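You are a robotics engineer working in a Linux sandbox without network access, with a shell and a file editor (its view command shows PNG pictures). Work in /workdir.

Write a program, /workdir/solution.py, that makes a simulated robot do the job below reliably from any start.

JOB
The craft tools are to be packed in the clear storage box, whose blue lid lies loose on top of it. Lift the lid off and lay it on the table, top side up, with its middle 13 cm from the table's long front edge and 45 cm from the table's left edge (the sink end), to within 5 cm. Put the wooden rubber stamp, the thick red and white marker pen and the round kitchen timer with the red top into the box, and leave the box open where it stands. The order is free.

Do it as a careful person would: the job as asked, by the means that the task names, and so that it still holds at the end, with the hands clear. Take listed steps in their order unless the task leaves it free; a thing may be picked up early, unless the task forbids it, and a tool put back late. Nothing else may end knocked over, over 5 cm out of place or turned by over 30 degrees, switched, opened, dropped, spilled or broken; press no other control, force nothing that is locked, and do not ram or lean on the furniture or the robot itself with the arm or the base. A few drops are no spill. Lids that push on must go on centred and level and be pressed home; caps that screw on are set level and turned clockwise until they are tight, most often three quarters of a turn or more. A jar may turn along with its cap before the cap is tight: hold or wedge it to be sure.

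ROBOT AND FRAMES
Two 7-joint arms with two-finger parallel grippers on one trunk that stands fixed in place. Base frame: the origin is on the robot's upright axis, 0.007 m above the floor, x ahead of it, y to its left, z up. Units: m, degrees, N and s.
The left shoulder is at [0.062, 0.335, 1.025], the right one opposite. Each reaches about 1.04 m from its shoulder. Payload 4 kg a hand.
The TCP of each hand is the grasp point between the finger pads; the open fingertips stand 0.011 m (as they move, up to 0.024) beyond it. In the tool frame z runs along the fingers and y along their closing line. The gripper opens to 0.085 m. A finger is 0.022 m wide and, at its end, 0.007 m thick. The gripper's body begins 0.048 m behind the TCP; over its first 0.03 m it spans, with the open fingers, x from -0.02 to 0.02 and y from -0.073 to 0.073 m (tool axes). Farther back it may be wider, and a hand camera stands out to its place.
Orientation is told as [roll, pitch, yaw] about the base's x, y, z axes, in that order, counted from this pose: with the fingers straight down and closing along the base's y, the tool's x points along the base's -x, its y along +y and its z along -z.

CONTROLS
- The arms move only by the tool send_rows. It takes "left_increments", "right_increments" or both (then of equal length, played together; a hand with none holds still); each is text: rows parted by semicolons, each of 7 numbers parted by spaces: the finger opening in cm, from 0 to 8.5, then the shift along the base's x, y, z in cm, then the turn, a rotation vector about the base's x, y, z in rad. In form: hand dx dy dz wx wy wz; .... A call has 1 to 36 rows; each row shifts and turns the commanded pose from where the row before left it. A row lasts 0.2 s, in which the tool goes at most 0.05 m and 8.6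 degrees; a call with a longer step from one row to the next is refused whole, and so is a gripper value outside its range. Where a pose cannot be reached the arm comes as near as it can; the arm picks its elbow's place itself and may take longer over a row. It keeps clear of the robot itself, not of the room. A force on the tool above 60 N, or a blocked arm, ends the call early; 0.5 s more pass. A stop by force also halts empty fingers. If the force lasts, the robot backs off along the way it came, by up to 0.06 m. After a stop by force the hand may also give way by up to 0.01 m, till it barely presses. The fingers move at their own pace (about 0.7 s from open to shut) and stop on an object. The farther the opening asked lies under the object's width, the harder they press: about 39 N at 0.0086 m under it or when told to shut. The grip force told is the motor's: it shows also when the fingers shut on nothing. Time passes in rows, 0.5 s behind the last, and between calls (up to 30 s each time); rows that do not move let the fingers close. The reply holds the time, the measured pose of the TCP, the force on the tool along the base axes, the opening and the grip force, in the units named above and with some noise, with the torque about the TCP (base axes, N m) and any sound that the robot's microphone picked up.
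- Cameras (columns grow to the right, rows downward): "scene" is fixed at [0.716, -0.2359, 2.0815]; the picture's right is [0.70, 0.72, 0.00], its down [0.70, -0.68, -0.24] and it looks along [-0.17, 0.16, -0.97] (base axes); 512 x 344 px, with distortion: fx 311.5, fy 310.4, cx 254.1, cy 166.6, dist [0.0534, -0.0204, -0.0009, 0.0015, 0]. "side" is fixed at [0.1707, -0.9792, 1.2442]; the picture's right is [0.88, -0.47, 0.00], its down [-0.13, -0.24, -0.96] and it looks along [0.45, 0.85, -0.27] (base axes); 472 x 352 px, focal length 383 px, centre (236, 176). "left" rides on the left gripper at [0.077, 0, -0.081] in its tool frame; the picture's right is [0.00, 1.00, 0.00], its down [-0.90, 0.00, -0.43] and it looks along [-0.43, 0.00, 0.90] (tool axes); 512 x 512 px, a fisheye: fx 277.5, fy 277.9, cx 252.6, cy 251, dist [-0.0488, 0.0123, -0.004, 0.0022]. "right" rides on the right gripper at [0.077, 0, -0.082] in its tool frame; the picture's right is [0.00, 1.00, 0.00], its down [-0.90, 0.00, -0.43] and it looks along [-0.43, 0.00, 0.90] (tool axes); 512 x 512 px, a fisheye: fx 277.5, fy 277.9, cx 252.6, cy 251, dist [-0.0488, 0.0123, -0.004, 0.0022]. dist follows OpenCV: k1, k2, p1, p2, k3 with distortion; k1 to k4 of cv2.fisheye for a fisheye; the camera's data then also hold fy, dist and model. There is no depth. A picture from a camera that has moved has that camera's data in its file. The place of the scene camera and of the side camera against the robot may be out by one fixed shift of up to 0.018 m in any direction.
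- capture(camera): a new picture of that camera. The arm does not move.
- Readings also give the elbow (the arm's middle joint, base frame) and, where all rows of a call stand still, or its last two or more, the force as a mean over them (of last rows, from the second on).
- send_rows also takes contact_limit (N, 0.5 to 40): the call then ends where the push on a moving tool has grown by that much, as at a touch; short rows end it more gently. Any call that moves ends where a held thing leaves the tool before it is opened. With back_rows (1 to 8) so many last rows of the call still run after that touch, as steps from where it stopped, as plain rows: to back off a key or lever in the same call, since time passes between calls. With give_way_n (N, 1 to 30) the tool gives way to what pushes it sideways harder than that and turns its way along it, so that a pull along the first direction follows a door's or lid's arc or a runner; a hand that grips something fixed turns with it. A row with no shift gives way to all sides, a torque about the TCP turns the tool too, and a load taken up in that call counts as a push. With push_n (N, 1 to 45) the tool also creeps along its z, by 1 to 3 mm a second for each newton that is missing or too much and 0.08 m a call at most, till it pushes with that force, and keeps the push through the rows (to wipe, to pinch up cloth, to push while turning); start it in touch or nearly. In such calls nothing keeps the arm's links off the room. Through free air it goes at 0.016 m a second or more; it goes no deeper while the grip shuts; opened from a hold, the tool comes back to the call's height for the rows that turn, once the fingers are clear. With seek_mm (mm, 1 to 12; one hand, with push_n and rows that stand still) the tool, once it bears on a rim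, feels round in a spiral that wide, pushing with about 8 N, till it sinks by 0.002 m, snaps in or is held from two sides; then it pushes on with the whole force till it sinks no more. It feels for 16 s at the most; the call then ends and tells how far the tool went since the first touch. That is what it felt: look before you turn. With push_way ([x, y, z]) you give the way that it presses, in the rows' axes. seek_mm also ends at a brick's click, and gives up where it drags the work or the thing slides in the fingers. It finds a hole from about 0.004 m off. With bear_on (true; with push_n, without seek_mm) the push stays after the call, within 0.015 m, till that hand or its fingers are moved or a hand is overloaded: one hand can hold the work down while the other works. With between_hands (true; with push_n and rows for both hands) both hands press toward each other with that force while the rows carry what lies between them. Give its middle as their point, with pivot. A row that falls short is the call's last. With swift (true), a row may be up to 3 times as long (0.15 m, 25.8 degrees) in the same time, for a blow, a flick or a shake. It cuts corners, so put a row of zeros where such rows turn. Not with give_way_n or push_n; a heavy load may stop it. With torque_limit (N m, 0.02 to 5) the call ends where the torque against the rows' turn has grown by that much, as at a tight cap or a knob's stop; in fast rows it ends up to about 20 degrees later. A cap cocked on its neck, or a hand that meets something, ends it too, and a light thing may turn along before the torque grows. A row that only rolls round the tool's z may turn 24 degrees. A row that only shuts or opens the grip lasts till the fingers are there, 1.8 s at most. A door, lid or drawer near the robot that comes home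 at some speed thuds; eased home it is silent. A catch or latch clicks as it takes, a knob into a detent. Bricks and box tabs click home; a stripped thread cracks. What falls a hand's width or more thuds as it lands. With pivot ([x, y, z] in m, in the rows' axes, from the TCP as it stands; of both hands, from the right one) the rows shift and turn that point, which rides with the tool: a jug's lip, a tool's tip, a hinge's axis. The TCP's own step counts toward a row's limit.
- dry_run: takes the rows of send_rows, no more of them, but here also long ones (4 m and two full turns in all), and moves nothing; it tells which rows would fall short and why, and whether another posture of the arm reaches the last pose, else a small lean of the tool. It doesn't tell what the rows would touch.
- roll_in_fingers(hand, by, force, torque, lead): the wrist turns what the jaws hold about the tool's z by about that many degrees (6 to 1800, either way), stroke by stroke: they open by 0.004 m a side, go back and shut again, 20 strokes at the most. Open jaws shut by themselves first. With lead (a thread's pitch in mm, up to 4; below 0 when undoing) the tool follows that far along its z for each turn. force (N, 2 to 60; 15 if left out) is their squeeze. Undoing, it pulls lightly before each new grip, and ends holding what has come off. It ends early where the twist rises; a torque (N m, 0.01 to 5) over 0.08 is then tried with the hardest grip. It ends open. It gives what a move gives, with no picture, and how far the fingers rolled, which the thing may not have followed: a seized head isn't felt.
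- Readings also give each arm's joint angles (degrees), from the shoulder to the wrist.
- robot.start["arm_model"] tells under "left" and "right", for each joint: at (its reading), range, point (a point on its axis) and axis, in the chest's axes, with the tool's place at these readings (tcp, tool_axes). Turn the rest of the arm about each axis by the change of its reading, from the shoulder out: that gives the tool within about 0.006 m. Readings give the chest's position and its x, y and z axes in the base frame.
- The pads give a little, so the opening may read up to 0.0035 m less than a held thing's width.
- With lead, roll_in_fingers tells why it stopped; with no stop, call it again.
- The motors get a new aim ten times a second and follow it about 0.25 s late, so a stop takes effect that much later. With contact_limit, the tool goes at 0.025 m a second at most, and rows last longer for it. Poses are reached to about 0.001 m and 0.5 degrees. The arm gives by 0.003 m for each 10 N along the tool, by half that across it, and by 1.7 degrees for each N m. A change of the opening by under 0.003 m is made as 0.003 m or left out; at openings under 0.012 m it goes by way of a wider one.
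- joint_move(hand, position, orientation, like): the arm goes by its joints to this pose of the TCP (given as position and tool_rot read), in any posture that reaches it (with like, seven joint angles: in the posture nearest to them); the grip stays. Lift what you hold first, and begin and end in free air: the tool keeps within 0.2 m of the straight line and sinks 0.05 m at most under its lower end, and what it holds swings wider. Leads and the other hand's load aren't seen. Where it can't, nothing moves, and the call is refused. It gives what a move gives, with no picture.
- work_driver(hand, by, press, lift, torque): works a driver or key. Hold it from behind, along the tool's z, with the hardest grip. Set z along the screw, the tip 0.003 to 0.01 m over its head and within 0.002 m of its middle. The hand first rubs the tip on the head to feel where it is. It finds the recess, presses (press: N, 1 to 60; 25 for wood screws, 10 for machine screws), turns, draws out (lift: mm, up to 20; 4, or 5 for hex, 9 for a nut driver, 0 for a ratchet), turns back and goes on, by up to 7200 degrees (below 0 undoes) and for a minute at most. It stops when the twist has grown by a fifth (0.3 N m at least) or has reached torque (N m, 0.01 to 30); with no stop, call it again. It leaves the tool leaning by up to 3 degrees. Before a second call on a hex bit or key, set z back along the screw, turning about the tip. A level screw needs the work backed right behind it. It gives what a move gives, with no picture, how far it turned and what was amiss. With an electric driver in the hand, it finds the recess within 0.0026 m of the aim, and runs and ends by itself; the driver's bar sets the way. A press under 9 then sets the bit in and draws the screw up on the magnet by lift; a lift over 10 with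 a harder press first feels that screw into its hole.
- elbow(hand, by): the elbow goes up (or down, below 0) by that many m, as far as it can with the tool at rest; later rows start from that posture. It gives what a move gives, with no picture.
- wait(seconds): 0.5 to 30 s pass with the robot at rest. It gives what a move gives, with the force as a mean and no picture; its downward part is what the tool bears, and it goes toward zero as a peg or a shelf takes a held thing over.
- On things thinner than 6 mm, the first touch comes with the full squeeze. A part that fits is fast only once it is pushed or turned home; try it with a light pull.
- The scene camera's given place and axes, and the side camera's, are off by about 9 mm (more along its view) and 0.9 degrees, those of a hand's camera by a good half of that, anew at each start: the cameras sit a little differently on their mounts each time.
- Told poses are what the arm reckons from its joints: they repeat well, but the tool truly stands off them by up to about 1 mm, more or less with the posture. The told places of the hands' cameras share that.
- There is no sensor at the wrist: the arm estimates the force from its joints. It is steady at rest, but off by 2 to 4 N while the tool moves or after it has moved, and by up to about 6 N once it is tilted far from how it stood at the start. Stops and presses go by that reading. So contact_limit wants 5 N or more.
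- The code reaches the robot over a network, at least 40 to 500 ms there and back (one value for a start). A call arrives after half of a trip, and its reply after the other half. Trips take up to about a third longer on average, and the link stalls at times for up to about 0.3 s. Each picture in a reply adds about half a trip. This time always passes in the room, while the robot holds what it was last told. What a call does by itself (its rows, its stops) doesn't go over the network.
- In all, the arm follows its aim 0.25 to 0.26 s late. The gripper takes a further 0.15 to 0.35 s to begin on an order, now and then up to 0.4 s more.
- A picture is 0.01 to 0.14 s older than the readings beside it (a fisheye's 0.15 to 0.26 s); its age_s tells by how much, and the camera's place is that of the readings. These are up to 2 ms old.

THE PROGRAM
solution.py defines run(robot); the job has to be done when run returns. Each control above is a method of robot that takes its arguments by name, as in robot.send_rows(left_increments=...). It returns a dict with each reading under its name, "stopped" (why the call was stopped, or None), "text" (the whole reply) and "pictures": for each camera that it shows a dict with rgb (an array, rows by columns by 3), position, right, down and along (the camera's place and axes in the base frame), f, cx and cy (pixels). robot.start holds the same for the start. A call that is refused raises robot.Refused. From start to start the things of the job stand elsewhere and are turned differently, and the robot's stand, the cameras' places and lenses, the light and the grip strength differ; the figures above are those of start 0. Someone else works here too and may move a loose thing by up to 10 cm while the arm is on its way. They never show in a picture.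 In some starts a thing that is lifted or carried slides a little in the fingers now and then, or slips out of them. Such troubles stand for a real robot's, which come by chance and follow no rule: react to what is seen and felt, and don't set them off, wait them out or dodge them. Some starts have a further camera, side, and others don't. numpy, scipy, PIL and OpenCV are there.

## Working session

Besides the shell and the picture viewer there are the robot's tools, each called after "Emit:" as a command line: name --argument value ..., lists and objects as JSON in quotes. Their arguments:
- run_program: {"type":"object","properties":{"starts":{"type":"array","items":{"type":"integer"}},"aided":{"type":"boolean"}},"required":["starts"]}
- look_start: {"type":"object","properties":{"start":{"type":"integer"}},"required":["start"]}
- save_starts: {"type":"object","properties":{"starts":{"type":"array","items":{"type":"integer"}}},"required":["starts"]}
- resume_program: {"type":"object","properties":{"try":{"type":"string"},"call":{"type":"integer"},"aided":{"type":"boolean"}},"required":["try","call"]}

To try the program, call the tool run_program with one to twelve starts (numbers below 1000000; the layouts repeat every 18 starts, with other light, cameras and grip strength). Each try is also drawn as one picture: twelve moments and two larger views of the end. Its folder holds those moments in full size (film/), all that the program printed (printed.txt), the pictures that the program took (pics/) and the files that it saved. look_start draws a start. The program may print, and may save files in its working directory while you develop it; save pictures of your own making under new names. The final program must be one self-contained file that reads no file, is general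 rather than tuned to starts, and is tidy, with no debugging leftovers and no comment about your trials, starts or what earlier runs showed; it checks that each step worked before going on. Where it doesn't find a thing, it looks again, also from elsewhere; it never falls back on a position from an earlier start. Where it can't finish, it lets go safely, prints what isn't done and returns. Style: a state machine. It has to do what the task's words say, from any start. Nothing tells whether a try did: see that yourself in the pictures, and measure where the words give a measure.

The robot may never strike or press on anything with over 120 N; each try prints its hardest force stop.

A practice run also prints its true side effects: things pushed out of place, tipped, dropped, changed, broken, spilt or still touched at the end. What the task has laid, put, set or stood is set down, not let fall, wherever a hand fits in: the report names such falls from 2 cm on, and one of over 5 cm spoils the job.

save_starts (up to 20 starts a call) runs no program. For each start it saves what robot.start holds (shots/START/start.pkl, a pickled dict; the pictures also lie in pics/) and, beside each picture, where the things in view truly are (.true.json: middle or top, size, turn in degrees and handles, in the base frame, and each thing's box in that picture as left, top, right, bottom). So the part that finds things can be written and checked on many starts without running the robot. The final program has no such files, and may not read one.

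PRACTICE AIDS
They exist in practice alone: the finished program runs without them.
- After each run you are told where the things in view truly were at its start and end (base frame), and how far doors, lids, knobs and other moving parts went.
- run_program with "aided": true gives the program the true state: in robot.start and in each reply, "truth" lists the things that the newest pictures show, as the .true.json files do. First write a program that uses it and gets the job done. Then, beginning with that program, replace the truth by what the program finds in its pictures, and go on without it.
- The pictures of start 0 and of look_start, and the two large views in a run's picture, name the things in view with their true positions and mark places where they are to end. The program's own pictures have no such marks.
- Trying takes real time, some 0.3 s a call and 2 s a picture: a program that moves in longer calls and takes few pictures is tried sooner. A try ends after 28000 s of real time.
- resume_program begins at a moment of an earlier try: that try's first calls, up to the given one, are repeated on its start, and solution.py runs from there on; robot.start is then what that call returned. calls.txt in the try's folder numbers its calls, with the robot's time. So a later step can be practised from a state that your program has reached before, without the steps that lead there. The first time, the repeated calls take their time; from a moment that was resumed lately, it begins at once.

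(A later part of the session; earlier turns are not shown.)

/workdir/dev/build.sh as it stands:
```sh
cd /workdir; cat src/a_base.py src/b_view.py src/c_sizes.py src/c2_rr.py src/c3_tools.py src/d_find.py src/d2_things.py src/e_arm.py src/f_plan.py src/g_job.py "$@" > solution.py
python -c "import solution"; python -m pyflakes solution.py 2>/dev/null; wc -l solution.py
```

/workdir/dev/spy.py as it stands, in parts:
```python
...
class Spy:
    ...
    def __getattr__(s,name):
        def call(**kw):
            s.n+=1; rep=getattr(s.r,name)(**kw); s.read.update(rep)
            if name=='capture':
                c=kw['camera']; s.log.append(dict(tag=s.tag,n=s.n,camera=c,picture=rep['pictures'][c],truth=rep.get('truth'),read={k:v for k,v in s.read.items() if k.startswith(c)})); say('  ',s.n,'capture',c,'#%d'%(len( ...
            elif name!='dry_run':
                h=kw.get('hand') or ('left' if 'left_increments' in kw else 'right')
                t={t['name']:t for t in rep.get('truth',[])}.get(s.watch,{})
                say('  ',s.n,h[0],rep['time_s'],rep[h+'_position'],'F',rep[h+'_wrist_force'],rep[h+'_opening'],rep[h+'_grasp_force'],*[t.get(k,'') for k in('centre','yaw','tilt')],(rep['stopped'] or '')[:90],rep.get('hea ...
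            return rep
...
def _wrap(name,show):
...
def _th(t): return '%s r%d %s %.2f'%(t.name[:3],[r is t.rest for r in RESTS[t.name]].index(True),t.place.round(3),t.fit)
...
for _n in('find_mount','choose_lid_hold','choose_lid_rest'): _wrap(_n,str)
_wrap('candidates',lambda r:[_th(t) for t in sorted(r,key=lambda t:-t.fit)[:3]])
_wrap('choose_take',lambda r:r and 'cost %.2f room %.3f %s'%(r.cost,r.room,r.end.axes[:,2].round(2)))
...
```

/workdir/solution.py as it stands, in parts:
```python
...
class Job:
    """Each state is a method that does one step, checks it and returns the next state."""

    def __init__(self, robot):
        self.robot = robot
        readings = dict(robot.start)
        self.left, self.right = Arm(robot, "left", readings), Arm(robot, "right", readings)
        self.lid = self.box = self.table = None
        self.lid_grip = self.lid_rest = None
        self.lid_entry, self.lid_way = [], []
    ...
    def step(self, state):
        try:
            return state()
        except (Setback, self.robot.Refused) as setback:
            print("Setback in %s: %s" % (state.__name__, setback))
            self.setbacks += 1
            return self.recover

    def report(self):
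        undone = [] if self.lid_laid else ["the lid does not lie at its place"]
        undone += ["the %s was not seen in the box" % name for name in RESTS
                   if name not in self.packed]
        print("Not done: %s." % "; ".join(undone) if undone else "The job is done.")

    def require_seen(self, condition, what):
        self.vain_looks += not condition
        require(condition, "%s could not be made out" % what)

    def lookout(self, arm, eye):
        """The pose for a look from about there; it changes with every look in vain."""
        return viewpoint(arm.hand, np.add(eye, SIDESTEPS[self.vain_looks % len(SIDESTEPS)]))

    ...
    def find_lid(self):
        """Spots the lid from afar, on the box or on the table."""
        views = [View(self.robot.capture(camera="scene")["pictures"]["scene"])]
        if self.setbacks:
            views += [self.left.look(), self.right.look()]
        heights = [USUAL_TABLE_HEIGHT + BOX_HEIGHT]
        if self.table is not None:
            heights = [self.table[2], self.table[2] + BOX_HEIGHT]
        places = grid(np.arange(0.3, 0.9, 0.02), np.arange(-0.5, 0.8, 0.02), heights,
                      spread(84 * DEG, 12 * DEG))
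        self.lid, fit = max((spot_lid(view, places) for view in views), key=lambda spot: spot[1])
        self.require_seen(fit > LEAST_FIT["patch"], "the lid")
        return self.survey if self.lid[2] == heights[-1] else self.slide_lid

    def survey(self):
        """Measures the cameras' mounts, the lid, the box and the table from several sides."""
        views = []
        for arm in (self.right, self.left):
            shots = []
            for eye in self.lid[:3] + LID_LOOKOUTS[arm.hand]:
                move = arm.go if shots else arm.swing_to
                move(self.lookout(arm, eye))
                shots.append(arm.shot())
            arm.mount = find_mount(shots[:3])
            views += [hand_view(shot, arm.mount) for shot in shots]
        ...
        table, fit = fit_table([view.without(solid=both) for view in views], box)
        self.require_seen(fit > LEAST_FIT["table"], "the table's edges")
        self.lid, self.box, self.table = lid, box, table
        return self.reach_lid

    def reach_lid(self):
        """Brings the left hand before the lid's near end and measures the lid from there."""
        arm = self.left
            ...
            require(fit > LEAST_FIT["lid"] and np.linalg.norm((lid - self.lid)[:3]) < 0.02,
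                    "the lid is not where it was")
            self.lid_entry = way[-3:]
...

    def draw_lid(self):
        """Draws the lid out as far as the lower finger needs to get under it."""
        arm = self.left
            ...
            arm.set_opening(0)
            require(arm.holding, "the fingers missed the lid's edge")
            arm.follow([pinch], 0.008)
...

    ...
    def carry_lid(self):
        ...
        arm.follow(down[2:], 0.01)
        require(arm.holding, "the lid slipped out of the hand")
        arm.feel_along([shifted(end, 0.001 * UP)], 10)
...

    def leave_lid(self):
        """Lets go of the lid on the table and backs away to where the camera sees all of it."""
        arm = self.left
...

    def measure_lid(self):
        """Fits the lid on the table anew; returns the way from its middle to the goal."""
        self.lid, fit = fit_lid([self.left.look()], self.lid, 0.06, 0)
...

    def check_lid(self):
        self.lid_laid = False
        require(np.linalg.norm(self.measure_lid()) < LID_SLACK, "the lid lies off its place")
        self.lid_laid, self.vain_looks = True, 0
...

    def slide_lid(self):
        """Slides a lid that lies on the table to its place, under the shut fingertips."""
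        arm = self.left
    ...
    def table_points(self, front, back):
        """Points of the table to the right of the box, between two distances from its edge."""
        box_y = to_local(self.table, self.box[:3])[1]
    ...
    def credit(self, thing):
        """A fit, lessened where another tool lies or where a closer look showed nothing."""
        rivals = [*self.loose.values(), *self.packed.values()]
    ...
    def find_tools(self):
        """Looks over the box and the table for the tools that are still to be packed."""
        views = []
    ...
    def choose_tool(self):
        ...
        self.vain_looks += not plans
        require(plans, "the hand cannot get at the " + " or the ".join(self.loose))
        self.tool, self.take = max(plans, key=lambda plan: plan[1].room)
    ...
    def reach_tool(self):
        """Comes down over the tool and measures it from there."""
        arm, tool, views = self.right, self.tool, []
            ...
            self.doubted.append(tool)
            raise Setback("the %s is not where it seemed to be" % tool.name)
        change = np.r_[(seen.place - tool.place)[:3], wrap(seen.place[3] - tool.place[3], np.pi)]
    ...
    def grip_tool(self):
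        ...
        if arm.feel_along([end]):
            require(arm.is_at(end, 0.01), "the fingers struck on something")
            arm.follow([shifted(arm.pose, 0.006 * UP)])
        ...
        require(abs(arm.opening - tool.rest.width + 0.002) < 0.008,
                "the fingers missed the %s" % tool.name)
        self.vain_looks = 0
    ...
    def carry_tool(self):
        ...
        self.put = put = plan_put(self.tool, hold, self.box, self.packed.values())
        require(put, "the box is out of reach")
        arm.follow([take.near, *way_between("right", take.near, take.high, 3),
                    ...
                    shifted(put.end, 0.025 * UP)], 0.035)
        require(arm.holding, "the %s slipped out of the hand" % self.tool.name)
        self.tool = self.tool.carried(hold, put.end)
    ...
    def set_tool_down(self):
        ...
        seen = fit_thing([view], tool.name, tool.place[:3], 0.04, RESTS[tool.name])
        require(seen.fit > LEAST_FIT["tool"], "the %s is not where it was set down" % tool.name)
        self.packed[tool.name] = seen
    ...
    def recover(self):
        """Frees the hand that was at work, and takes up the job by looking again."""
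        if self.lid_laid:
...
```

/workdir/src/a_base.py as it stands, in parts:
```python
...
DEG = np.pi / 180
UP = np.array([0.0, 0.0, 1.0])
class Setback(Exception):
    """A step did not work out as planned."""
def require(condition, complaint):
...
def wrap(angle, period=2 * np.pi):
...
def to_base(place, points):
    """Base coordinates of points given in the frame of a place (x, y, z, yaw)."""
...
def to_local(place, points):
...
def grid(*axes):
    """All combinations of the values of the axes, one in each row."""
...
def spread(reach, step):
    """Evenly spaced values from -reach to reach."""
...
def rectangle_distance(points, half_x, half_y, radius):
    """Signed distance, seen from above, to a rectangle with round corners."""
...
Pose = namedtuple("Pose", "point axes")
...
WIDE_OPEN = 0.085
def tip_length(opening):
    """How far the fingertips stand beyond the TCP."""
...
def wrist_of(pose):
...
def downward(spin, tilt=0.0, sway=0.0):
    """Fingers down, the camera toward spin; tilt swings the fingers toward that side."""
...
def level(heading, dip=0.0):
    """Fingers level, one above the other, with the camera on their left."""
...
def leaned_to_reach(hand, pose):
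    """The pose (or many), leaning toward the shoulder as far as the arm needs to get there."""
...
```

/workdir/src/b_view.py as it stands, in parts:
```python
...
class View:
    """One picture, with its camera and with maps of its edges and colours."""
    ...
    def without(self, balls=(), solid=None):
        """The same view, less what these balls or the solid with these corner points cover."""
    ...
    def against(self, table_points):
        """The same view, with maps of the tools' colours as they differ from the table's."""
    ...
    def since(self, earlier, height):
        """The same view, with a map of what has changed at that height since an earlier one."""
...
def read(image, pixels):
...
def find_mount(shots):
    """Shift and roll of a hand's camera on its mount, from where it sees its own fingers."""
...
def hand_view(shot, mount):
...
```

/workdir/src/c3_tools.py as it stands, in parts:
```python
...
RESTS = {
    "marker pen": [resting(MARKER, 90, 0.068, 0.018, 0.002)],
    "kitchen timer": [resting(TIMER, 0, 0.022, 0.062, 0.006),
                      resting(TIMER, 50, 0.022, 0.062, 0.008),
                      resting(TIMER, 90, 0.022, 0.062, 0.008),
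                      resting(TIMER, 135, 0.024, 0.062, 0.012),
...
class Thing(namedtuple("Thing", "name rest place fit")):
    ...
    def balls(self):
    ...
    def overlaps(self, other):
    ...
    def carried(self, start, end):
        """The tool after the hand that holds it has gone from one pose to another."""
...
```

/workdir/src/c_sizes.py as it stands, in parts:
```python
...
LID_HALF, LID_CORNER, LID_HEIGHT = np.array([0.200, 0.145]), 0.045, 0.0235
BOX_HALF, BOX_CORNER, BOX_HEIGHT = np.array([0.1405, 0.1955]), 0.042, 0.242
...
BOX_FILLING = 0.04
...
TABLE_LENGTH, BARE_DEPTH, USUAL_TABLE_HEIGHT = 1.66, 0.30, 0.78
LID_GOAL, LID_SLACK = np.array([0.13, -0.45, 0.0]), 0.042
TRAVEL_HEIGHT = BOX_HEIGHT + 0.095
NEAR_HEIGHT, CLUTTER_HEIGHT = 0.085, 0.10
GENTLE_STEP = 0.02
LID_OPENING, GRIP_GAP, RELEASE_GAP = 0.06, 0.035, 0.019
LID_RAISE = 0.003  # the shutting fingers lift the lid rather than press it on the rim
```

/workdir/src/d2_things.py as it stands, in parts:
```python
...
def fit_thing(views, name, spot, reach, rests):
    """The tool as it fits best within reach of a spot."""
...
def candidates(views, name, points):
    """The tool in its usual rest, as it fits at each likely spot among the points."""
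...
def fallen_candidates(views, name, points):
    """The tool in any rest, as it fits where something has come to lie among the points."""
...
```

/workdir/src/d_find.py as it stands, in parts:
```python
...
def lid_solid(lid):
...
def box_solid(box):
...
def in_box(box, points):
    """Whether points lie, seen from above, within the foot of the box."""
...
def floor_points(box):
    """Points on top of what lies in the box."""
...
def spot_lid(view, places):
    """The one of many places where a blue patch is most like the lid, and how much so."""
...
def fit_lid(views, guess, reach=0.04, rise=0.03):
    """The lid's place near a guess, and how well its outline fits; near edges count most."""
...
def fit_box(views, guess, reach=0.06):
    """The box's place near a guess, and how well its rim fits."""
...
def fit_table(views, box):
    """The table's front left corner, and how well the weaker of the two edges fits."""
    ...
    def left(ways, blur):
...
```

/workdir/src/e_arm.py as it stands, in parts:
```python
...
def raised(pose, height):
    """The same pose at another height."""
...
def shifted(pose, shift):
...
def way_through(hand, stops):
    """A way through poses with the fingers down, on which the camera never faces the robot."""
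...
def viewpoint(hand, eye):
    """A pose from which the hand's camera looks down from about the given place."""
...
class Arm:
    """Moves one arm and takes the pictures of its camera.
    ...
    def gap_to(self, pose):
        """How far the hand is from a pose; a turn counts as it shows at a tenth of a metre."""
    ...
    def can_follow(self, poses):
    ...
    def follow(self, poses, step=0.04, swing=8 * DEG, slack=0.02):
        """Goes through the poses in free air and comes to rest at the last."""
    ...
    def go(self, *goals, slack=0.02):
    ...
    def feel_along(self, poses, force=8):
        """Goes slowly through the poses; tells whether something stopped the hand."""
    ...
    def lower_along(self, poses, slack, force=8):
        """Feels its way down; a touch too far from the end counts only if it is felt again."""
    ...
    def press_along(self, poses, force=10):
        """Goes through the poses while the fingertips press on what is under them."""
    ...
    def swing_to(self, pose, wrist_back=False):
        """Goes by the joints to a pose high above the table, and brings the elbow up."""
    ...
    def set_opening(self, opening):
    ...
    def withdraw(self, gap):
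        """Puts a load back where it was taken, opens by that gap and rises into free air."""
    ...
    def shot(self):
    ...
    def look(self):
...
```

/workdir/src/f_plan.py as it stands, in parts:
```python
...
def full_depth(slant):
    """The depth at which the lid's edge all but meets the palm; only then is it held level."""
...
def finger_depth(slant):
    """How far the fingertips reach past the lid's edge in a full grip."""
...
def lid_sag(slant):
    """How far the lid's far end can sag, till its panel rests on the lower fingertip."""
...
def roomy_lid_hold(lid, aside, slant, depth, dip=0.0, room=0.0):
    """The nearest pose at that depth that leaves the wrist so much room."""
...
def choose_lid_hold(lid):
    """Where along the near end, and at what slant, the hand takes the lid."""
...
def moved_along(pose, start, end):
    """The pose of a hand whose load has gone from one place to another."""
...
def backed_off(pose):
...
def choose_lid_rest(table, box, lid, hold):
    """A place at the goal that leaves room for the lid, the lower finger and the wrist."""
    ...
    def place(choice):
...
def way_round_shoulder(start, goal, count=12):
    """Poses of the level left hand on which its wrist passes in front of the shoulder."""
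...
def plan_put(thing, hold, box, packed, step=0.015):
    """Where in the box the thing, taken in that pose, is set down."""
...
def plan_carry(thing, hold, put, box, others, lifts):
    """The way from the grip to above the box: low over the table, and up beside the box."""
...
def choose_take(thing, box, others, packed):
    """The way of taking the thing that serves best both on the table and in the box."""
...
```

```bash
cd /workdir && sed -i 's/^BOX_SLOTS = .*/BOX_SLOTS = {"marker pen": (0, 0), "kitchen timer": (-0.03, -0.09), "rubber stamp": (-0.03, 0.09)}/' src/c_sizes.py && cat > src/g_job.py <<'E'
# ------------------------------------------------------- the state machine

# Places of a hand's camera: in the base frame, from the lid on the box, from the foot of the box.
PARKING = {"left": (0.42, 0.36, 1.35), "right": (0.42, -0.36, 1.35)}
LID_LOOKOUTS = {"right": [(-0.17, -0.25, 0.31), (0.02, -0.48, 0.22)],
                "left": [(-0.17, 0.22, 0.31), (0.04, 0.42, 0.26),
                         (-0.10, 0.70, 0.26), (-0.20, 0.0, 0.31)]}
TOOL_LOOKOUTS = [(-0.08, -0.10, 0.52), (-0.02, -0.32, 0.45), (0.0, -0.56, 0.42)]
SIDESTEPS = [(0, 0, 0), (0.05, -0.04, 0.02), (-0.04, 0.05, 0.02), (0.10, 0.04, 0)]

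LEAST_FIT = {"patch": 0.55, "lid": 0.3, "box": 0.05, "table": 0.18,
             "tool from afar": 0.2, "tool": 0.26}
MOST_SETBACKS, MOST_VAIN_LOOKS, MOST_STEPS = 24, 5, 200


class Job:
    """Each state is a method that does one step, checks it and returns the next state."""

    def __init__(self, robot):
        self.robot = robot
        self.left, self.right = Arm(robot, "left"), Arm(robot, "right")
        self.lid = self.box = self.table = None
        self.lid_grip, self.lid_laid = None, False
        self.loose, self.packed, self.doubted = {}, {}, []
        self.handled, self.over_box = set(), set()
        self.tool = self.take = self.put = self.first_views = None
        self.setbacks = self.vain_looks = 0

    def run(self):
        state = self.find_lid
        for _ in range(MOST_STEPS):
            state = self.step(state)
            if state is None or self.setbacks > MOST_SETBACKS or self.vain_looks > MOST_VAIN_LOOKS:
                break
        if state is not None:
            for state in (self.recover, self.left.let_go, self.right.let_go):
                self.step(state)
        self.report()

    def step(self, state):
        try:
            return state()
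        except (Setback, self.robot.Refused) as setback:
            print("Setback in %s: %s" % (state.__name__, setback))
            self.setbacks += 1
            self.vain_looks += state in (self.find_lid, self.survey, self.slide_lid,
                                         self.find_tools, self.choose_tool)
            return self.recover

    def report(self):
        undone = [] if self.lid_laid else ["the lid does not lie at its place"]
        undone += ["the %s was not seen in the box" % name for name in RESTS
                   if name not in self.packed]
        print("Not done: %s." % "; ".join(undone) if undone else "The job is done.")

    def lookout(self, arm, eye):
        """The pose for a look from about there; it changes with every look in vain."""
        return viewpoint(arm.hand, np.add(eye, SIDESTEPS[self.vain_looks % len(SIDESTEPS)]))

    def tour(self, arm, eyes):
        """Takes a picture from about each of these places."""
        arm.swing_to(self.lookout(arm, eyes[0]))
        shots = [arm.shot()]
        for eye in eyes[1:]:
            arm.go(self.lookout(arm, eye), slack=0.15)
            shots.append(arm.shot())
        return shots

    def recover(self):
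        """Frees the hand that was at work, and takes up the job by looking again."""
        if self.lid_laid:
            self.right.withdraw(RELEASE_GAP)
            return self.find_tools
        self.left.withdraw(GRIP_GAP)
        for arm in (self.right, self.left):
            arm.swing_to(self.lookout(arm, PARKING[arm.hand]))
        return self.find_lid

    # ---- the lid

    def find_lid(self):
        """Spots the lid from afar, on the box or on the table."""
        views = [View(self.robot.capture(camera="scene")["pictures"]["scene"])]
        if self.setbacks:
            views += [self.left.look(), self.right.look()]
        heights = [USUAL_TABLE_HEIGHT + BOX_HEIGHT]
        if self.table is not None:
            heights = [self.table[2], self.table[2] + BOX_HEIGHT]
        places = grid(np.arange(0.3, 0.9, 0.02), np.arange(-0.5, 0.8, 0.02), heights,
                      spread(84 * DEG, 12 * DEG))
        self.lid, fit = max((spot_lid(view, places) for view in views), key=lambda spot: spot[1])
        require_fit(fit, "patch", "the lid")
        return self.survey if self.lid[2] == heights[-1] else self.slide_lid

    def survey(self):
        """Measures the cameras' mounts, the lid, the box and the table from several sides."""
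        views = []
        for arm in (self.right, self.left):
            shots = self.tour(arm, self.lid[:3] + LID_LOOKOUTS[arm.hand])
            arm.mount = find_mount(shots[:3])
            views += [hand_view(shot, arm.mount) for shot in shots]
        self.lid_views = sorted(views, key=lambda view: abs(view.eye[1] - self.lid[1]))[:3]
        lid, fit = fit_lid(self.lid_views, self.lid)
        require_fit(fit, "lid", "the lid")
        box, fit = fit_box([view.without(solid=lid_solid(lid)) for view in self.lid_views],
                           lid - [0, 0, BOX_HEIGHT, 0])
        require_fit(fit, "box", "the box")
        both = np.vstack([lid_solid(lid), box_solid(box)])
        table, fit = fit_table([view.without(solid=both) for view in views], box)
        require_fit(fit, "table", "the table's edges")
        self.lid, self.box, self.table = lid, box, table
        return self.reach_lid

    def reach_lid(self):
        """Brings the left hand before the lid's near end and measures the lid from there."""
        arm, views = self.left, []
        self.lid_grip = choose_lid_hold(self.lid)
        arm.swing_to(Pose(np.array([0.45, 0.06, self.lid[2] + 0.18]), level(0)), wrist_back=True)
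        for room in (0, 0.005, 0.01, 0.02, 0.03, 0.04, 0.05):
            before = roomy_lid_hold(self.lid, *self.lid_grip, -0.02, 25 * DEG, room)
            way = way_round_shoulder(arm.aim, shifted(before, 0.1 * UP), 4)
            way += [shifted(before, 0.07 * UP), before]
            if arm.can_follow(way):
                break
        arm.empty_way = [arm.aim] + way
        for stretch in (way[:-1], way[-1:]):
            arm.follow(stretch, GENTLE_STEP)
            views.append(arm.look())
            lid, fit = fit_lid(views[-1:], self.lid, 0.1, 0)
            require(fit > LEAST_FIT["lid"] and np.linalg.norm((lid - self.lid)[:3]) < 0.015,
                    "the lid is not where it was")
        self.lid = fit_lid(views + self.lid_views, self.lid, 0.012, 0.009)[0]
        self.box[2] = self.table[2] = self.lid[2] - BOX_HEIGHT
        return self.draw_lid

    def draw_lid(self):
        """Draws the lid out as far as the lower finger needs to get under it."""
        arm = self.left
        overhang = LID_HALF[0] - BOX_HALF[0] + to_local(self.lid, self.box[:3])[0]
        lack = finger_depth(self.lid_grip[1]) + 0.008 - overhang
        if lack > 0.002:
            drawn = np.r_[to_base(self.lid, [-lack, 0, 0]), self.lid[3]]
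            pinch = roomy_lid_hold(drawn, *self.lid_grip, 0.002)
            arm.follow([moved_along(pinch, drawn, self.lid)], 0.012)
            arm.set_opening(0)
            require(arm.holding, "the fingers missed the lid's edge")
            arm.follow([pinch], 0.008)
            arm.empty_way[-3:] = [moved_along(pose, self.lid, drawn) for pose in arm.empty_way[-3:]]
            self.lid = drawn
            arm.set_opening(LID_OPENING)
        return self.grip_lid

    def grip_lid(self):
        arm = self.left
        depths = np.linspace(0.003, full_depth(self.lid_grip[1]), 3)
        way = [roomy_lid_hold(self.lid, *self.lid_grip, depth) for depth in depths]
        arm.empty_way += way
        for stretch in (way[:1], way[1:]):
            arm.follow(stretch, 0.01)
        arm.set_opening(0)
        require(arm.holding and arm.opening < LID_HEIGHT + 0.01, "the fingers missed the lid")
        return self.carry_lid

    def carry_lid(self):
        """Lifts the lid, takes it round the box and lowers it on to the table."""
        arm, hold = self.left, self.left.aim
        rest = choose_lid_rest(self.table, self.box, self.lid, hold)
        end = shifted(moved_along(hold, self.lid, rest), -LID_RAISE * UP)
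        clear = shifted(hold, [max(0.05 - wrist_of(hold)[0], 0), 0,
                               lid_sag(self.lid_grip[1]) + 0.035])
        beside = shifted(end, [0, 0.035, 0.21])
        lift = [hold, shifted(hold, 0.05 * UP), clear]
        across = way_round_shoulder(clear, raised(beside, clear.point[2]))
        down = [beside, shifted(end, 0.14 * UP), shifted(end, 0.04 * UP), end]
        arm.load_way = lift + across + down
        arm.follow(lift, 0.012)
        arm.follow(across + down[:2], 0.03, 5 * DEG)
        arm.follow(down[2:3], 0.01)
        require(arm.holding, "the lid slipped out of the hand")
        arm.lower_along([end], 0.015, force=10)
        self.lid = rest
        return self.leave_lid

    def leave_lid(self):
        """Lets go of the lid on the table and backs away to where the camera sees all of it."""
        arm, back = self.left, backed_off(self.left.aim)
        aside = shifted(back, [0, 0.08, 0.08])
        heading = np.arctan2(aside.axes[1, 2], aside.axes[0, 2])
        above = Pose(aside.point + 0.21 * UP, level(heading, 45 * DEG))
        arm.empty_way, arm.load_way = [arm.aim, back, aside, above], []
        arm.set_opening(LID_OPENING)
        arm.follow([back], 0.015)
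        arm.follow([aside, above])
        return self.check_lid

    def measure_lid(self):
        """Fits the lid on the table anew; returns the way from its middle to the goal."""
        self.lid, fit = fit_lid([self.left.look()], self.lid, 0.1, 0)
        require_fit(fit, "lid", "the lid on the table")
        return to_base(self.table, LID_GOAL) - self.lid[:3]

    def check_lid(self):
        self.lid_laid = False
        require(np.linalg.norm(self.measure_lid()) < LID_SLACK, "the lid lies off its place")
        self.lid_laid, self.vain_looks = True, 0
        return None if len(self.packed) == len(RESTS) else self.find_tools

    def slide_lid(self):
        """Slides a lid that lies on the table to its place, under the shut fingertips."""
        arm = self.left
        arm.go(self.lookout(arm, self.lid[:3] + [-0.03, 0, 0.48]), slack=0.1)
        way = self.measure_lid()
        if np.linalg.norm(way) >= LID_SLACK:
            top = self.lid[:3] + (LID_HEIGHT + tip_length(0)) * UP
            touch = leaned_to_reach("left", Pose(top, downward(0.0)))
            above = leaned_to_reach("left", raised(touch, self.table[2] + TRAVEL_HEIGHT))
            arm.set_opening(0)
            arm.go(above, shifted(touch, 0.02 * UP))
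            require(arm.feel_along([shifted(touch, -0.015 * UP)]), "the fingers missed the lid")
            arm.press_along([shifted(arm.pose, way + [0, 0.015, 0])])
            arm.go(shifted(arm.pose, 0.05 * UP), leaned_to_reach("left", shifted(above, way)))
            arm.set_opening(WIDE_OPEN)
            self.lid[:3] += way
            arm.go(self.lookout(arm, self.lid[:3] + [-0.03, 0.1, 0.48]))
        return self.check_lid

    # ---- the tools

    def table_points(self, front, back):
        """Points of the table to the right of the box, between two distances from its edge."""
        box_y = to_local(self.table, self.box[:3])[1]
        points = to_base(self.table, grid(np.arange(front, back, 0.006),
                                          np.arange(front - TABLE_LENGTH, box_y, 0.006), [0]))
        return points[~in_box(self.box, points)]

    def on_table(self, view):
        bare = self.table_points(0.02, BARE_DEPTH - 0.02)
        return view.without(solid=box_solid(self.box)).against(bare)

    def credit(self, thing):
        """A fit, lessened where another tool lies or where a closer look showed nothing."""
        rivals = [*self.loose.values(), *self.packed.values()]
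        rivals += [other for other in self.doubted if other.name == thing.name]
        off_table = to_local(self.table, thing.place[:3])[0] < -0.01
        return thing.fit - 0.12 * (off_table + sum(thing.overlaps(other) for other in rivals))

    def sightings(self, name, views):
        """Where a tool may be: as it was left or, once things were upset, as it has fallen."""
        outside = [self.on_table(view) for view in views[1:]]
        depth = BARE_DEPTH + 0.02 + 0.1 * min(self.vain_looks, 2)
        things = candidates(outside, name, self.table_points(-0.03, depth))
        if self.handled - set(self.packed) or self.vain_looks:
            things += fallen_candidates(outside, name, self.table_points(-0.01, 2 * BARE_DEPTH))
        things = [thing for thing in things if not in_box(self.box, thing.place[:3])]
        if name in self.over_box:
            floor = floor_points(self.box)
            things += [thing for thing in fallen_candidates([views[0].against(floor)], name, floor)
                       if in_box(self.box, thing.place[:3]) and self.credit(thing) > LEAST_FIT["tool"]]
        return things

    def find_tools(self):
        """Looks over the box and the table for the tools that are still to be packed."""
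        shots = self.tour(self.right, self.box[:3] + TOOL_LOOKOUTS)
        views = [hand_view(shot, self.right.mount) for shot in shots]
        box, fit = fit_box(views[:2], self.box, 0.11)
        require_fit(fit, "box", "the box")
        self.box, self.loose, self.first_views = box, {}, self.first_views or views
        views = [view.since(first, box[2] + 0.01) for view, first in zip(views, self.first_views)]
        missing = [name for name in RESTS if name not in self.packed]
        for name in missing:
            best = max(self.sightings(name, views), key=self.credit, default=None)
            if best and self.credit(best) > LEAST_FIT["tool from afar"]:
                (self.packed if in_box(box, best.place[:3]) else self.loose)[name] = best
        if len(self.packed) == len(RESTS):
            return self.check_lid
        require(self.loose, "the %s could not be made out" % " and the ".join(missing))
        return self.choose_tool

    def others(self, tool):
        return [other for other in self.loose.values() if other.name != tool.name]

    def choose_tool(self):
        """Picks the tool nearest to the box that leaves the hand enough room, or the roomiest."""
        plans = []
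        for tool in sorted(self.loose.values(), key=lambda tool: -tool.place[1]):
            take = choose_take(tool, self.box, self.others(tool), self.packed.values())
            plans += [(tool, take)] if take and take.room > -0.006 else []
            if take and take.room > 0.012:
                break
        require(plans, "the hand cannot get at the " + " or the ".join(self.loose))
        self.tool, self.take = max(plans, key=lambda plan: plan[1].room)
        return self.reach_tool

    def reach_tool(self):
        """Comes down over the tool and measures it from there."""
        arm, tool, take = self.right, self.tool, self.take
        arm.swing_to(take.high)
        views = [self.on_table(arm.look())]
        arm.empty_way = way_through("right", [take.high, take.near])
        arm.follow(arm.empty_way)
        views.append(self.on_table(arm.look()))
        rests = RESTS[tool.name] if self.setbacks else [tool.rest]
        seen = fit_thing(views, tool.name, tool.place[:3], 0.025, rests)
        if seen.fit < LEAST_FIT["tool"]:
            self.doubted.append(tool)
            raise Setback("the %s is not where it seemed to be" % tool.name)
        change = np.r_[(seen.place - tool.place)[:3], wrap(seen.place[3] - tool.place[3], np.pi)]
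        self.tool = self.loose[tool.name] = seen
        if seen.rest is not tool.rest or np.linalg.norm(change * [1, 1, 1, 0.06]) > 0.02:
            arm.go(take.high)
            return self.choose_tool
        end, near = (moved_along(pose, tool.place, tool.place + change)
                     for pose in (take.end, take.near))
        arm.empty_way[-1:] = [leaned_to_reach("right", near), end]
        return self.grip_tool

    def grip_tool(self):
        arm, tool = self.right, self.tool
        near, end = arm.empty_way[-2:]
        self.handled.add(tool.name)
        arm.asked_opening = min(tool.rest.width + GRIP_GAP, WIDE_OPEN)
        arm.follow([near])
        if arm.feel_along([end]):
            require(arm.gap_to(end) < 0.01, "the fingers struck on something")
            arm.follow([shifted(arm.aim, 0.006 * UP)])
        arm.set_opening(0)
        require(abs(arm.opening - tool.rest.width + 0.002) < 0.008,
                "the fingers missed the %s" % tool.name)
        self.vain_looks = 0
        return self.carry_tool

    def carry_tool(self):
        """Takes the tool low over the table to the box, and up over the rim."""
        arm, tool, hold = self.right, self.tool, self.right.aim
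        self.put = plan_put(tool, hold, self.box, self.packed.values())
        require(self.put, "the box is out of reach")
        lifts = [CLUTTER_HEIGHT]
        if to_local(self.table, tool.balls()[:, :3])[:, 0].max() < BARE_DEPTH:
            lifts.append(tool.rest.balls[:, 2:].sum(1).max() - tool.rest.tip_height + 0.01)
        arm.load_way = plan_carry(tool, hold, self.put, self.box, self.others(tool), lifts)
        try:
            arm.follow(arm.load_way, GENTLE_STEP)
        finally:
            if rectangle_distance(to_local(self.box, arm.pose.point), *BOX_HALF, BOX_CORNER) < 0.05:
                self.over_box.add(tool.name)
        require(arm.holding, "the %s slipped out of the hand" % tool.name)
        self.tool = tool.carried(hold, self.put.end)
        return self.set_tool_down

    def set_tool_down(self):
        """Lowers the tool into the box till it bears, lets go, and sees that it stayed there."""
        arm, tool, put = self.right, self.tool, self.put
        down = way_through("right", [put.high, put.near, put.end])
        arm.load_way += down[1:]
        arm.lower_along(down + [shifted(put.end, -BOX_FILLING * UP)], BOX_FILLING + 0.04)
        arm.empty_way, arm.load_way = down, []
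        arm.set_opening(arm.opening + RELEASE_GAP)
        arm.follow([put.near], GENTLE_STEP)
        view = arm.look().against(floor_points(self.box))
        arm.go(put.high)
        arm.set_opening(WIDE_OPEN)
        seen = fit_thing([view], tool.name, tool.place[:3], 0.04, RESTS[tool.name])
        require(seen.fit > LEAST_FIT["tool"], "the %s is not where it was set down" % tool.name)
        self.packed[tool.name] = seen
        return self.check_lid if len(self.packed) == len(RESTS) else self.find_tools


def require_fit(fit, kind, what):
    require(fit > LEAST_FIT[kind], "%s could not be made out" % what)


def run(robot):
    Job(robot).run()
E
python - <<'E'
p='/workdir/dev/spy.py'; s=open(p).read()
s=s.replace("_wrap('candidates',lambda r:[_th(t) for t in sorted(r,key=lambda t:-t.fit)[:3]])","for _n in('candidates','fallen_candidates'): _wrap(_n,lambda r:[_th(t) for t in sorted(r,key=lambda t:-t.fit)[:3]])")
s=s.replace("(rep['stopped'] or '')[:90],rep.get('heard') or '')","(rep['stopped'] or '')[:70],rep.get('heard') or '',*[v for k,v in rep.items() if 'out of reach' in k],np.round(rep[h+'_joint angles']).astype(int) if name=='joint_move' or 'out of reach' in rep['text'] else '')")
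open(p,'w').write(s)
E
bash dev/build.sh dev/spy.py
```

```text
1537 solution.py
```

Emit:
run_program --starts '[6,7,15,24,28,30,123]' --aided true

```text
start 6: the program ran to its end; ended at 325 s after 118 calls; force stops 0; side effects: none; picture: runs/022_start6/film.png
truly, at the start (base frame, m): box lid middle [0.618, -0.053, 1.041], turned 174.0 degrees; kitchen timer middle [0.664, -0.611, 0.805], turned -91.0 degrees; storage box middle [0.598, -0.051, 0.909], turned 84.0 degrees; rubber stamp middle [0.544, -0.329, 0.827], turned 155.0 degrees; marker pen middle [0.537, -0.54, 0.797], turned -172.0 degrees
truly, at the end (base frame, m): box lid middle [0.638, 0.407, 0.8], turned 164.0 degrees; wooden table leaf top [0.647, 0.018, 0.788], turned -94.0 degrees; kitchen timer middle [0.588, -0.141, 0.845], turned 83.0 degrees; storage box middle [0.598, -0.051, 0.909], turned 84.0 degrees; rubber stamp middle [0.576, 0.04, 0.867], turned 177.0 degrees; marker pen middle [0.596, -0.049, 0.837], turned -152.0 degrees; dial middle [0.588, -0.141, 0.875], turned to 0.0 degrees (shut 0.0, open 355.0); plywood blank middle [0.607, -0.043, 0.822], turned 87.0 degrees; plywood blank middle [0.602, -0.051, 0.81], turned 84.0 degrees; plywood blank middle [0.597, -0.058, 0.798], turned 81.0 degrees
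truly, parts that move: dial turns from 0 (shut) to 355 (open) degrees: 0 at the start, 0 to 0 on the way, 0 at the end
Setback in carry_tool: the right hand lost what it held
The job is done.

start 7: the program ran to its end; ended at 327 s after 115 calls; force stops 0; side effects: none; picture: runs/022_start7/film.png
truly, at the start (base frame, m): box lid middle [0.627, 0.022, 1.024], turned 1.0 degrees; kitchen timer middle [0.728, -0.337, 0.788], turned 90.0 degrees; storage box middle [0.647, 0.023, 0.892], turned -89.0 degrees; rubber stamp middle [0.552, -0.519, 0.81], turned 89.0 degrees; marker pen middle [0.64, -0.44, 0.78], turned 6.0 degrees
truly, at the end (base frame, m): box lid middle [0.586, 0.473, 0.783], turned -11.0 degrees; wooden table leaf top [0.626, 0.092, 0.771], turned -89.0 degrees; kitchen timer middle [0.62, -0.048, 0.828], turned 131.0 degrees; storage box middle [0.647, 0.023, 0.892], turned -89.0 degrees; rubber stamp middle [0.633, 0.125, 0.85], turned 29.0 degrees; marker pen middle [0.647, 0.063, 0.82], turned 25.0 degrees; dial middle [0.62, -0.048, 0.858], turned to 0.2 degrees (shut 0.0, open 355.0); plywood blank middle [0.64, 0.015, 0.805], turned -86.0 degrees; plywood blank middle [0.643, 0.023, 0.793], turned -89.0 degrees; plywood blank middle [0.647, 0.031, 0.781], turned -92.0 degrees
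truly, parts that move: dial turns from 0 (shut) to 355 (open) degrees: 0 at the start, 0 to 0.2 on the way, 0.2 at the end
Setback in carry_tool: the right hand lost what it held
The job is done.

start 15: the program ran to its end; ended at 449 s after 150 calls; force stops 0; side effects: none; picture: runs/022_start15/film.png
truly, at the start (base frame, m): box lid middle [0.441, 0.1, 1.038], turned 4.0 degrees; kitchen timer middle [0.61, -0.399, 0.801], turned -110.0 degrees; storage box middle [0.461, 0.101, 0.905], turned -86.0 degrees; rubber stamp middle [0.605, -0.165, 0.823], turned 78.0 degrees; marker pen middle [0.413, -0.371, 0.793], turned -91.0 degrees; plywood blank middle [0.454, 0.093, 0.818], turned -83.0 degrees; plywood blank middle [0.457, 0.101, 0.806], turned -86.0 degrees; plywood blank middle [0.461, 0.109, 0.794], turned -89.0 degrees
truly, at the end (base frame, m): box lid middle [0.409, 0.532, 0.796], turned -23.0 degrees; wooden table leaf top [0.464, 0.154, 0.784], turned -85.0 degrees; kitchen timer middle [0.515, 0.014, 0.841], turned -147.0 degrees; storage box middle [0.461, 0.101, 0.905], turned -86.0 degrees; rubber stamp middle [0.426, 0.174, 0.863], turned 82.0 degrees; marker pen middle [0.464, 0.069, 0.834], turned 47.0 degrees; dial middle [0.515, 0.014, 0.872], turned to 0.4 degrees (shut 0.0, open 355.0); plywood blank middle [0.454, 0.093, 0.818], turned -83.0 degrees; plywood blank middle [0.457, 0.101, 0.806], turned -86.0 degrees; plywood blank middle [0.461, 0.109, 0.794], turned -89.0 degrees; red paste jar middle [0.74, -0.097, 0.808], turned 10.0 degrees; red paste lid middle [0.716, -0.178, 0.793], turned -85.0 degrees
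truly, parts that move: dial turns from 0 (shut) to 355 (open) degrees: 0 at the start, 0 to 0.4 on the way, 0.4 at the end
Setback in carry_tool: the right hand lost what it held
Setback in carry_tool: the right hand lost what it held
Setback in carry_tool: the right hand lost what it held
The job is done.

start 24: the program ran to its end; ended at 395 s after 135 calls; force stops 0; side effects: none; picture: runs/022_start24/film.png
truly, at the start (base frame, m): box lid middle [0.618, -0.053, 1.031], turned 174.0 degrees; kitchen timer middle [0.664, -0.611, 0.795], turned -91.0 degrees; storage box middle [0.598, -0.051, 0.898], turned 84.0 degrees; rubber stamp middle [0.544, -0.33, 0.816], turned 155.0 degrees; marker pen middle [0.537, -0.541, 0.787], turned -172.0 degrees
truly, at the end (base frame, m): box lid middle [0.641, 0.409, 0.789], turned 164.0 degrees; wooden table leaf top [0.647, 0.018, 0.778], turned -94.0 degrees; kitchen timer middle [0.619, -0.145, 0.835], turned 56.0 degrees; storage box middle [0.598, -0.051, 0.898], turned 84.0 degrees; rubber stamp middle [0.573, 0.026, 0.856], turned -106.0 degrees; marker pen middle [0.597, -0.066, 0.826], turned -132.0 degrees; dial middle [0.619, -0.145, 0.865], turned to 0.7 degrees (shut 0.0, open 355.0); plywood blank middle [0.607, -0.043, 0.811], turned 87.0 degrees; plywood blank middle [0.602, -0.051, 0.799], turned 84.0 degrees; plywood blank middle [0.597, -0.059, 0.787], turned 81.0 degrees; red paste jar middle [0.881, -0.273, 0.801], turned 1.0 degrees
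truly, parts that move: dial turns from 0 (shut) to 355 (open) degrees: 0 at the start, 0 to 0.7 on the way, 0.7 at the end
Setback in carry_tool: the right hand lost what it held
Setback in carry_tool: the right hand lost what it held
The job is done.

start 28: the program ran to its end; ended at 357 s after 116 calls; force stops 0; side effects: none; picture: runs/022_start28/film.png
truly, at the start (base frame, m): box lid middle [0.578, 0.078, 1.037], turned 11.0 degrees; kitchen timer middle [0.692, -0.19, 0.801], turned 9.0 degrees; storage box middle [0.598, 0.081, 0.904], turned -79.0 degrees; rubber stamp middle [0.719, -0.423, 0.822], turned 179.0 degrees; marker pen middle [0.724, -0.337, 0.792], turned 156.0 degrees
truly, at the end (base frame, m): box lid middle [0.551, 0.484, 0.795], turned -11.0 degrees; wooden table leaf top [0.601, 0.082, 0.783], turned -87.0 degrees; kitchen timer middle [0.585, -0.014, 0.84], turned 109.0 degrees; storage box middle [0.598, 0.081, 0.904], turned -79.0 degrees; rubber stamp middle [0.581, 0.17, 0.862], turned -24.0 degrees; marker pen middle [0.601, 0.08, 0.832], turned 136.0 degrees; dial middle [0.585, -0.014, 0.871], turned to 0.0 degrees (shut 0.0, open 355.0); plywood blank middle [0.592, 0.072, 0.817], turned -76.0 degrees; plywood blank middle [0.594, 0.081, 0.805], turned -79.0 degrees; plywood blank middle [0.596, 0.089, 0.793], turned -82.0 degrees
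truly, parts that move: dial turns from 0 (shut) to 355 (open) degrees: 0 at the start, 0 to 0 on the way, 0 at the end
Setback in carry_tool: the right hand lost what it held
The job is done.

start 30: the program ran to its end; ended at 477 s after 174 calls; force stops 0; side effects: none; picture: runs/022_start30/film.png
truly, at the start (base frame, m): box lid middle [0.606, 0.105, 1.023], turned 175.0 degrees; kitchen timer middle [0.667, -0.453, 0.787], turned 94.0 degrees; storage box middle [0.586, 0.107, 0.89], turned 85.0 degrees; rubber stamp middle [0.72, -0.21, 0.808], turned 11.0 degrees; marker pen middle [0.742, -0.374, 0.778], turned -91.0 degrees
truly, at the end (base frame, m): box lid middle [0.535, 0.531, 0.781], turned 163.0 degrees; wooden table leaf top [0.586, 0.15, 0.769], turned -86.0 degrees; kitchen timer middle [0.564, -0.289, 0.787], turned -119.0 degrees; storage box middle [0.586, 0.107, 0.89], turned 85.0 degrees; rubber stamp middle [0.6, 0.186, 0.831], turned -148.0 degrees; marker pen middle [0.585, 0.074, 0.818], turned 29.0 degrees; dial middle [0.564, -0.289, 0.817], turned to 0.0 degrees (shut 0.0, open 355.0); small squeegee middle [0.817, -0.331, 0.772], turned 98.0 degrees; red paste lid middle [0.831, -0.186, 0.778], turned -86.0 degrees; stir stick middle [0.843, -0.415, 0.77], turned -2.0 degrees; small squeegee middle [0.892, -0.331, 0.772], turned 86.0 degrees; red paste jar middle [0.857, -0.107, 0.793], turned 9.0 degrees; stir stick middle [0.841, -0.47, 0.77], turned 11.0 degrees; plywood blank middle [0.585, 0.099, 0.779], turned 82.0 degrees; plywood blank middle [0.59, 0.107, 0.791], turned 85.0 degrees; yellow paste lid middle [0.929, -0.176, 0.778], turned -86.0 degrees
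truly, parts that move: dial turns from 0 (shut) to 355 (open) degrees: 0 at the start, 0 to 1.2 on the way, 0 at the end
Setback in carry_tool: the right hand lost what it held
Setback in carry_tool: the right hand lost what it held
Setback in carry_tool: the right hand lost what it held
Setback in set_tool_down: something is in the way of the right hand
Setback in recover: the right hand fell short of its goal
Setback in recover: the right hand fell short of its goal
Setback in recover: the right hand fell short of its goal
Setback in recover: the right hand fell short of its goal
Setback in recover: the right hand fell short of its goal
Setback in recover: the right hand fell short of its goal
Setback in recover: the right hand fell short of its goal
Setback in recover: the right hand fell short of its goal
Setback in recover: the right hand fell short of its goal
Setback in recover: the right hand fell short of its goal
Setback in recover: the right hand fell short of its goal
Setback in recover: the right hand fell short of its goal
Setback in recover: the right hand fell short of its goal
Setback in recover: the right hand fell short of its goal
Setback in recover: the right hand fell short of its goal
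Setback in recover: the right hand fell short of its goal
Setback in recover: the right hand fell short of its goal
Setback in recover: the right hand fell short of its goal
Setback in recover: the right hand fell short of its goal
Setback in recover: the right hand fell short of its goal
Setback in recover: the right hand fell short of its goal
Setback in recover: the right hand fell short of its goal
Not done: the kitchen timer was not seen in the box.

start 123: the program ran to its end; ended at 307 s after 100 calls; force stops 0; side effects: none; picture: runs/022_start123/film.png
truly, at the start (base frame, m): box lid middle [0.441, 0.1, 1.042], turned 4.0 degrees; kitchen timer middle [0.61, -0.399, 0.806], turned -110.0 degrees; storage box middle [0.461, 0.101, 0.909], turned -86.0 degrees; rubber stamp middle [0.605, -0.165, 0.827], turned 78.0 degrees; marker pen middle [0.413, -0.371, 0.797], turned -91.0 degrees; plywood blank middle [0.454, 0.093, 0.822], turned -83.0 degrees; plywood blank middle [0.457, 0.101, 0.81], turned -86.0 degrees; plywood blank middle [0.461, 0.109, 0.798], turned -89.0 degrees
truly, at the end (base frame, m): box lid middle [0.407, 0.531, 0.8], turned -23.0 degrees; wooden table leaf top [0.464, 0.154, 0.788], turned -85.0 degrees; kitchen timer middle [0.513, 0.012, 0.845], turned 50.0 degrees; storage box middle [0.461, 0.101, 0.909], turned -86.0 degrees; rubber stamp middle [0.427, 0.173, 0.867], turned 81.0 degrees; marker pen middle [0.466, 0.07, 0.837], turned 48.0 degrees; dial middle [0.513, 0.012, 0.876], turned to 0.0 degrees (shut 0.0, open 355.0); plywood blank middle [0.454, 0.093, 0.822], turned -83.0 degrees; plywood blank middle [0.457, 0.101, 0.81], turned -86.0 degrees; plywood blank middle [0.461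, 0.109, 0.798], turned -89.0 degrees; red paste jar middle [0.74, -0.097, 0.812], turned 10.0 degrees; red paste lid middle [0.716, -0.178, 0.797], turned -85.0 degrees
truly, parts that move: dial turns from 0 (shut) to 355 (open) degrees: 0 at the start, 0 to 0 on the way, 0 at the end
The job is done.
```

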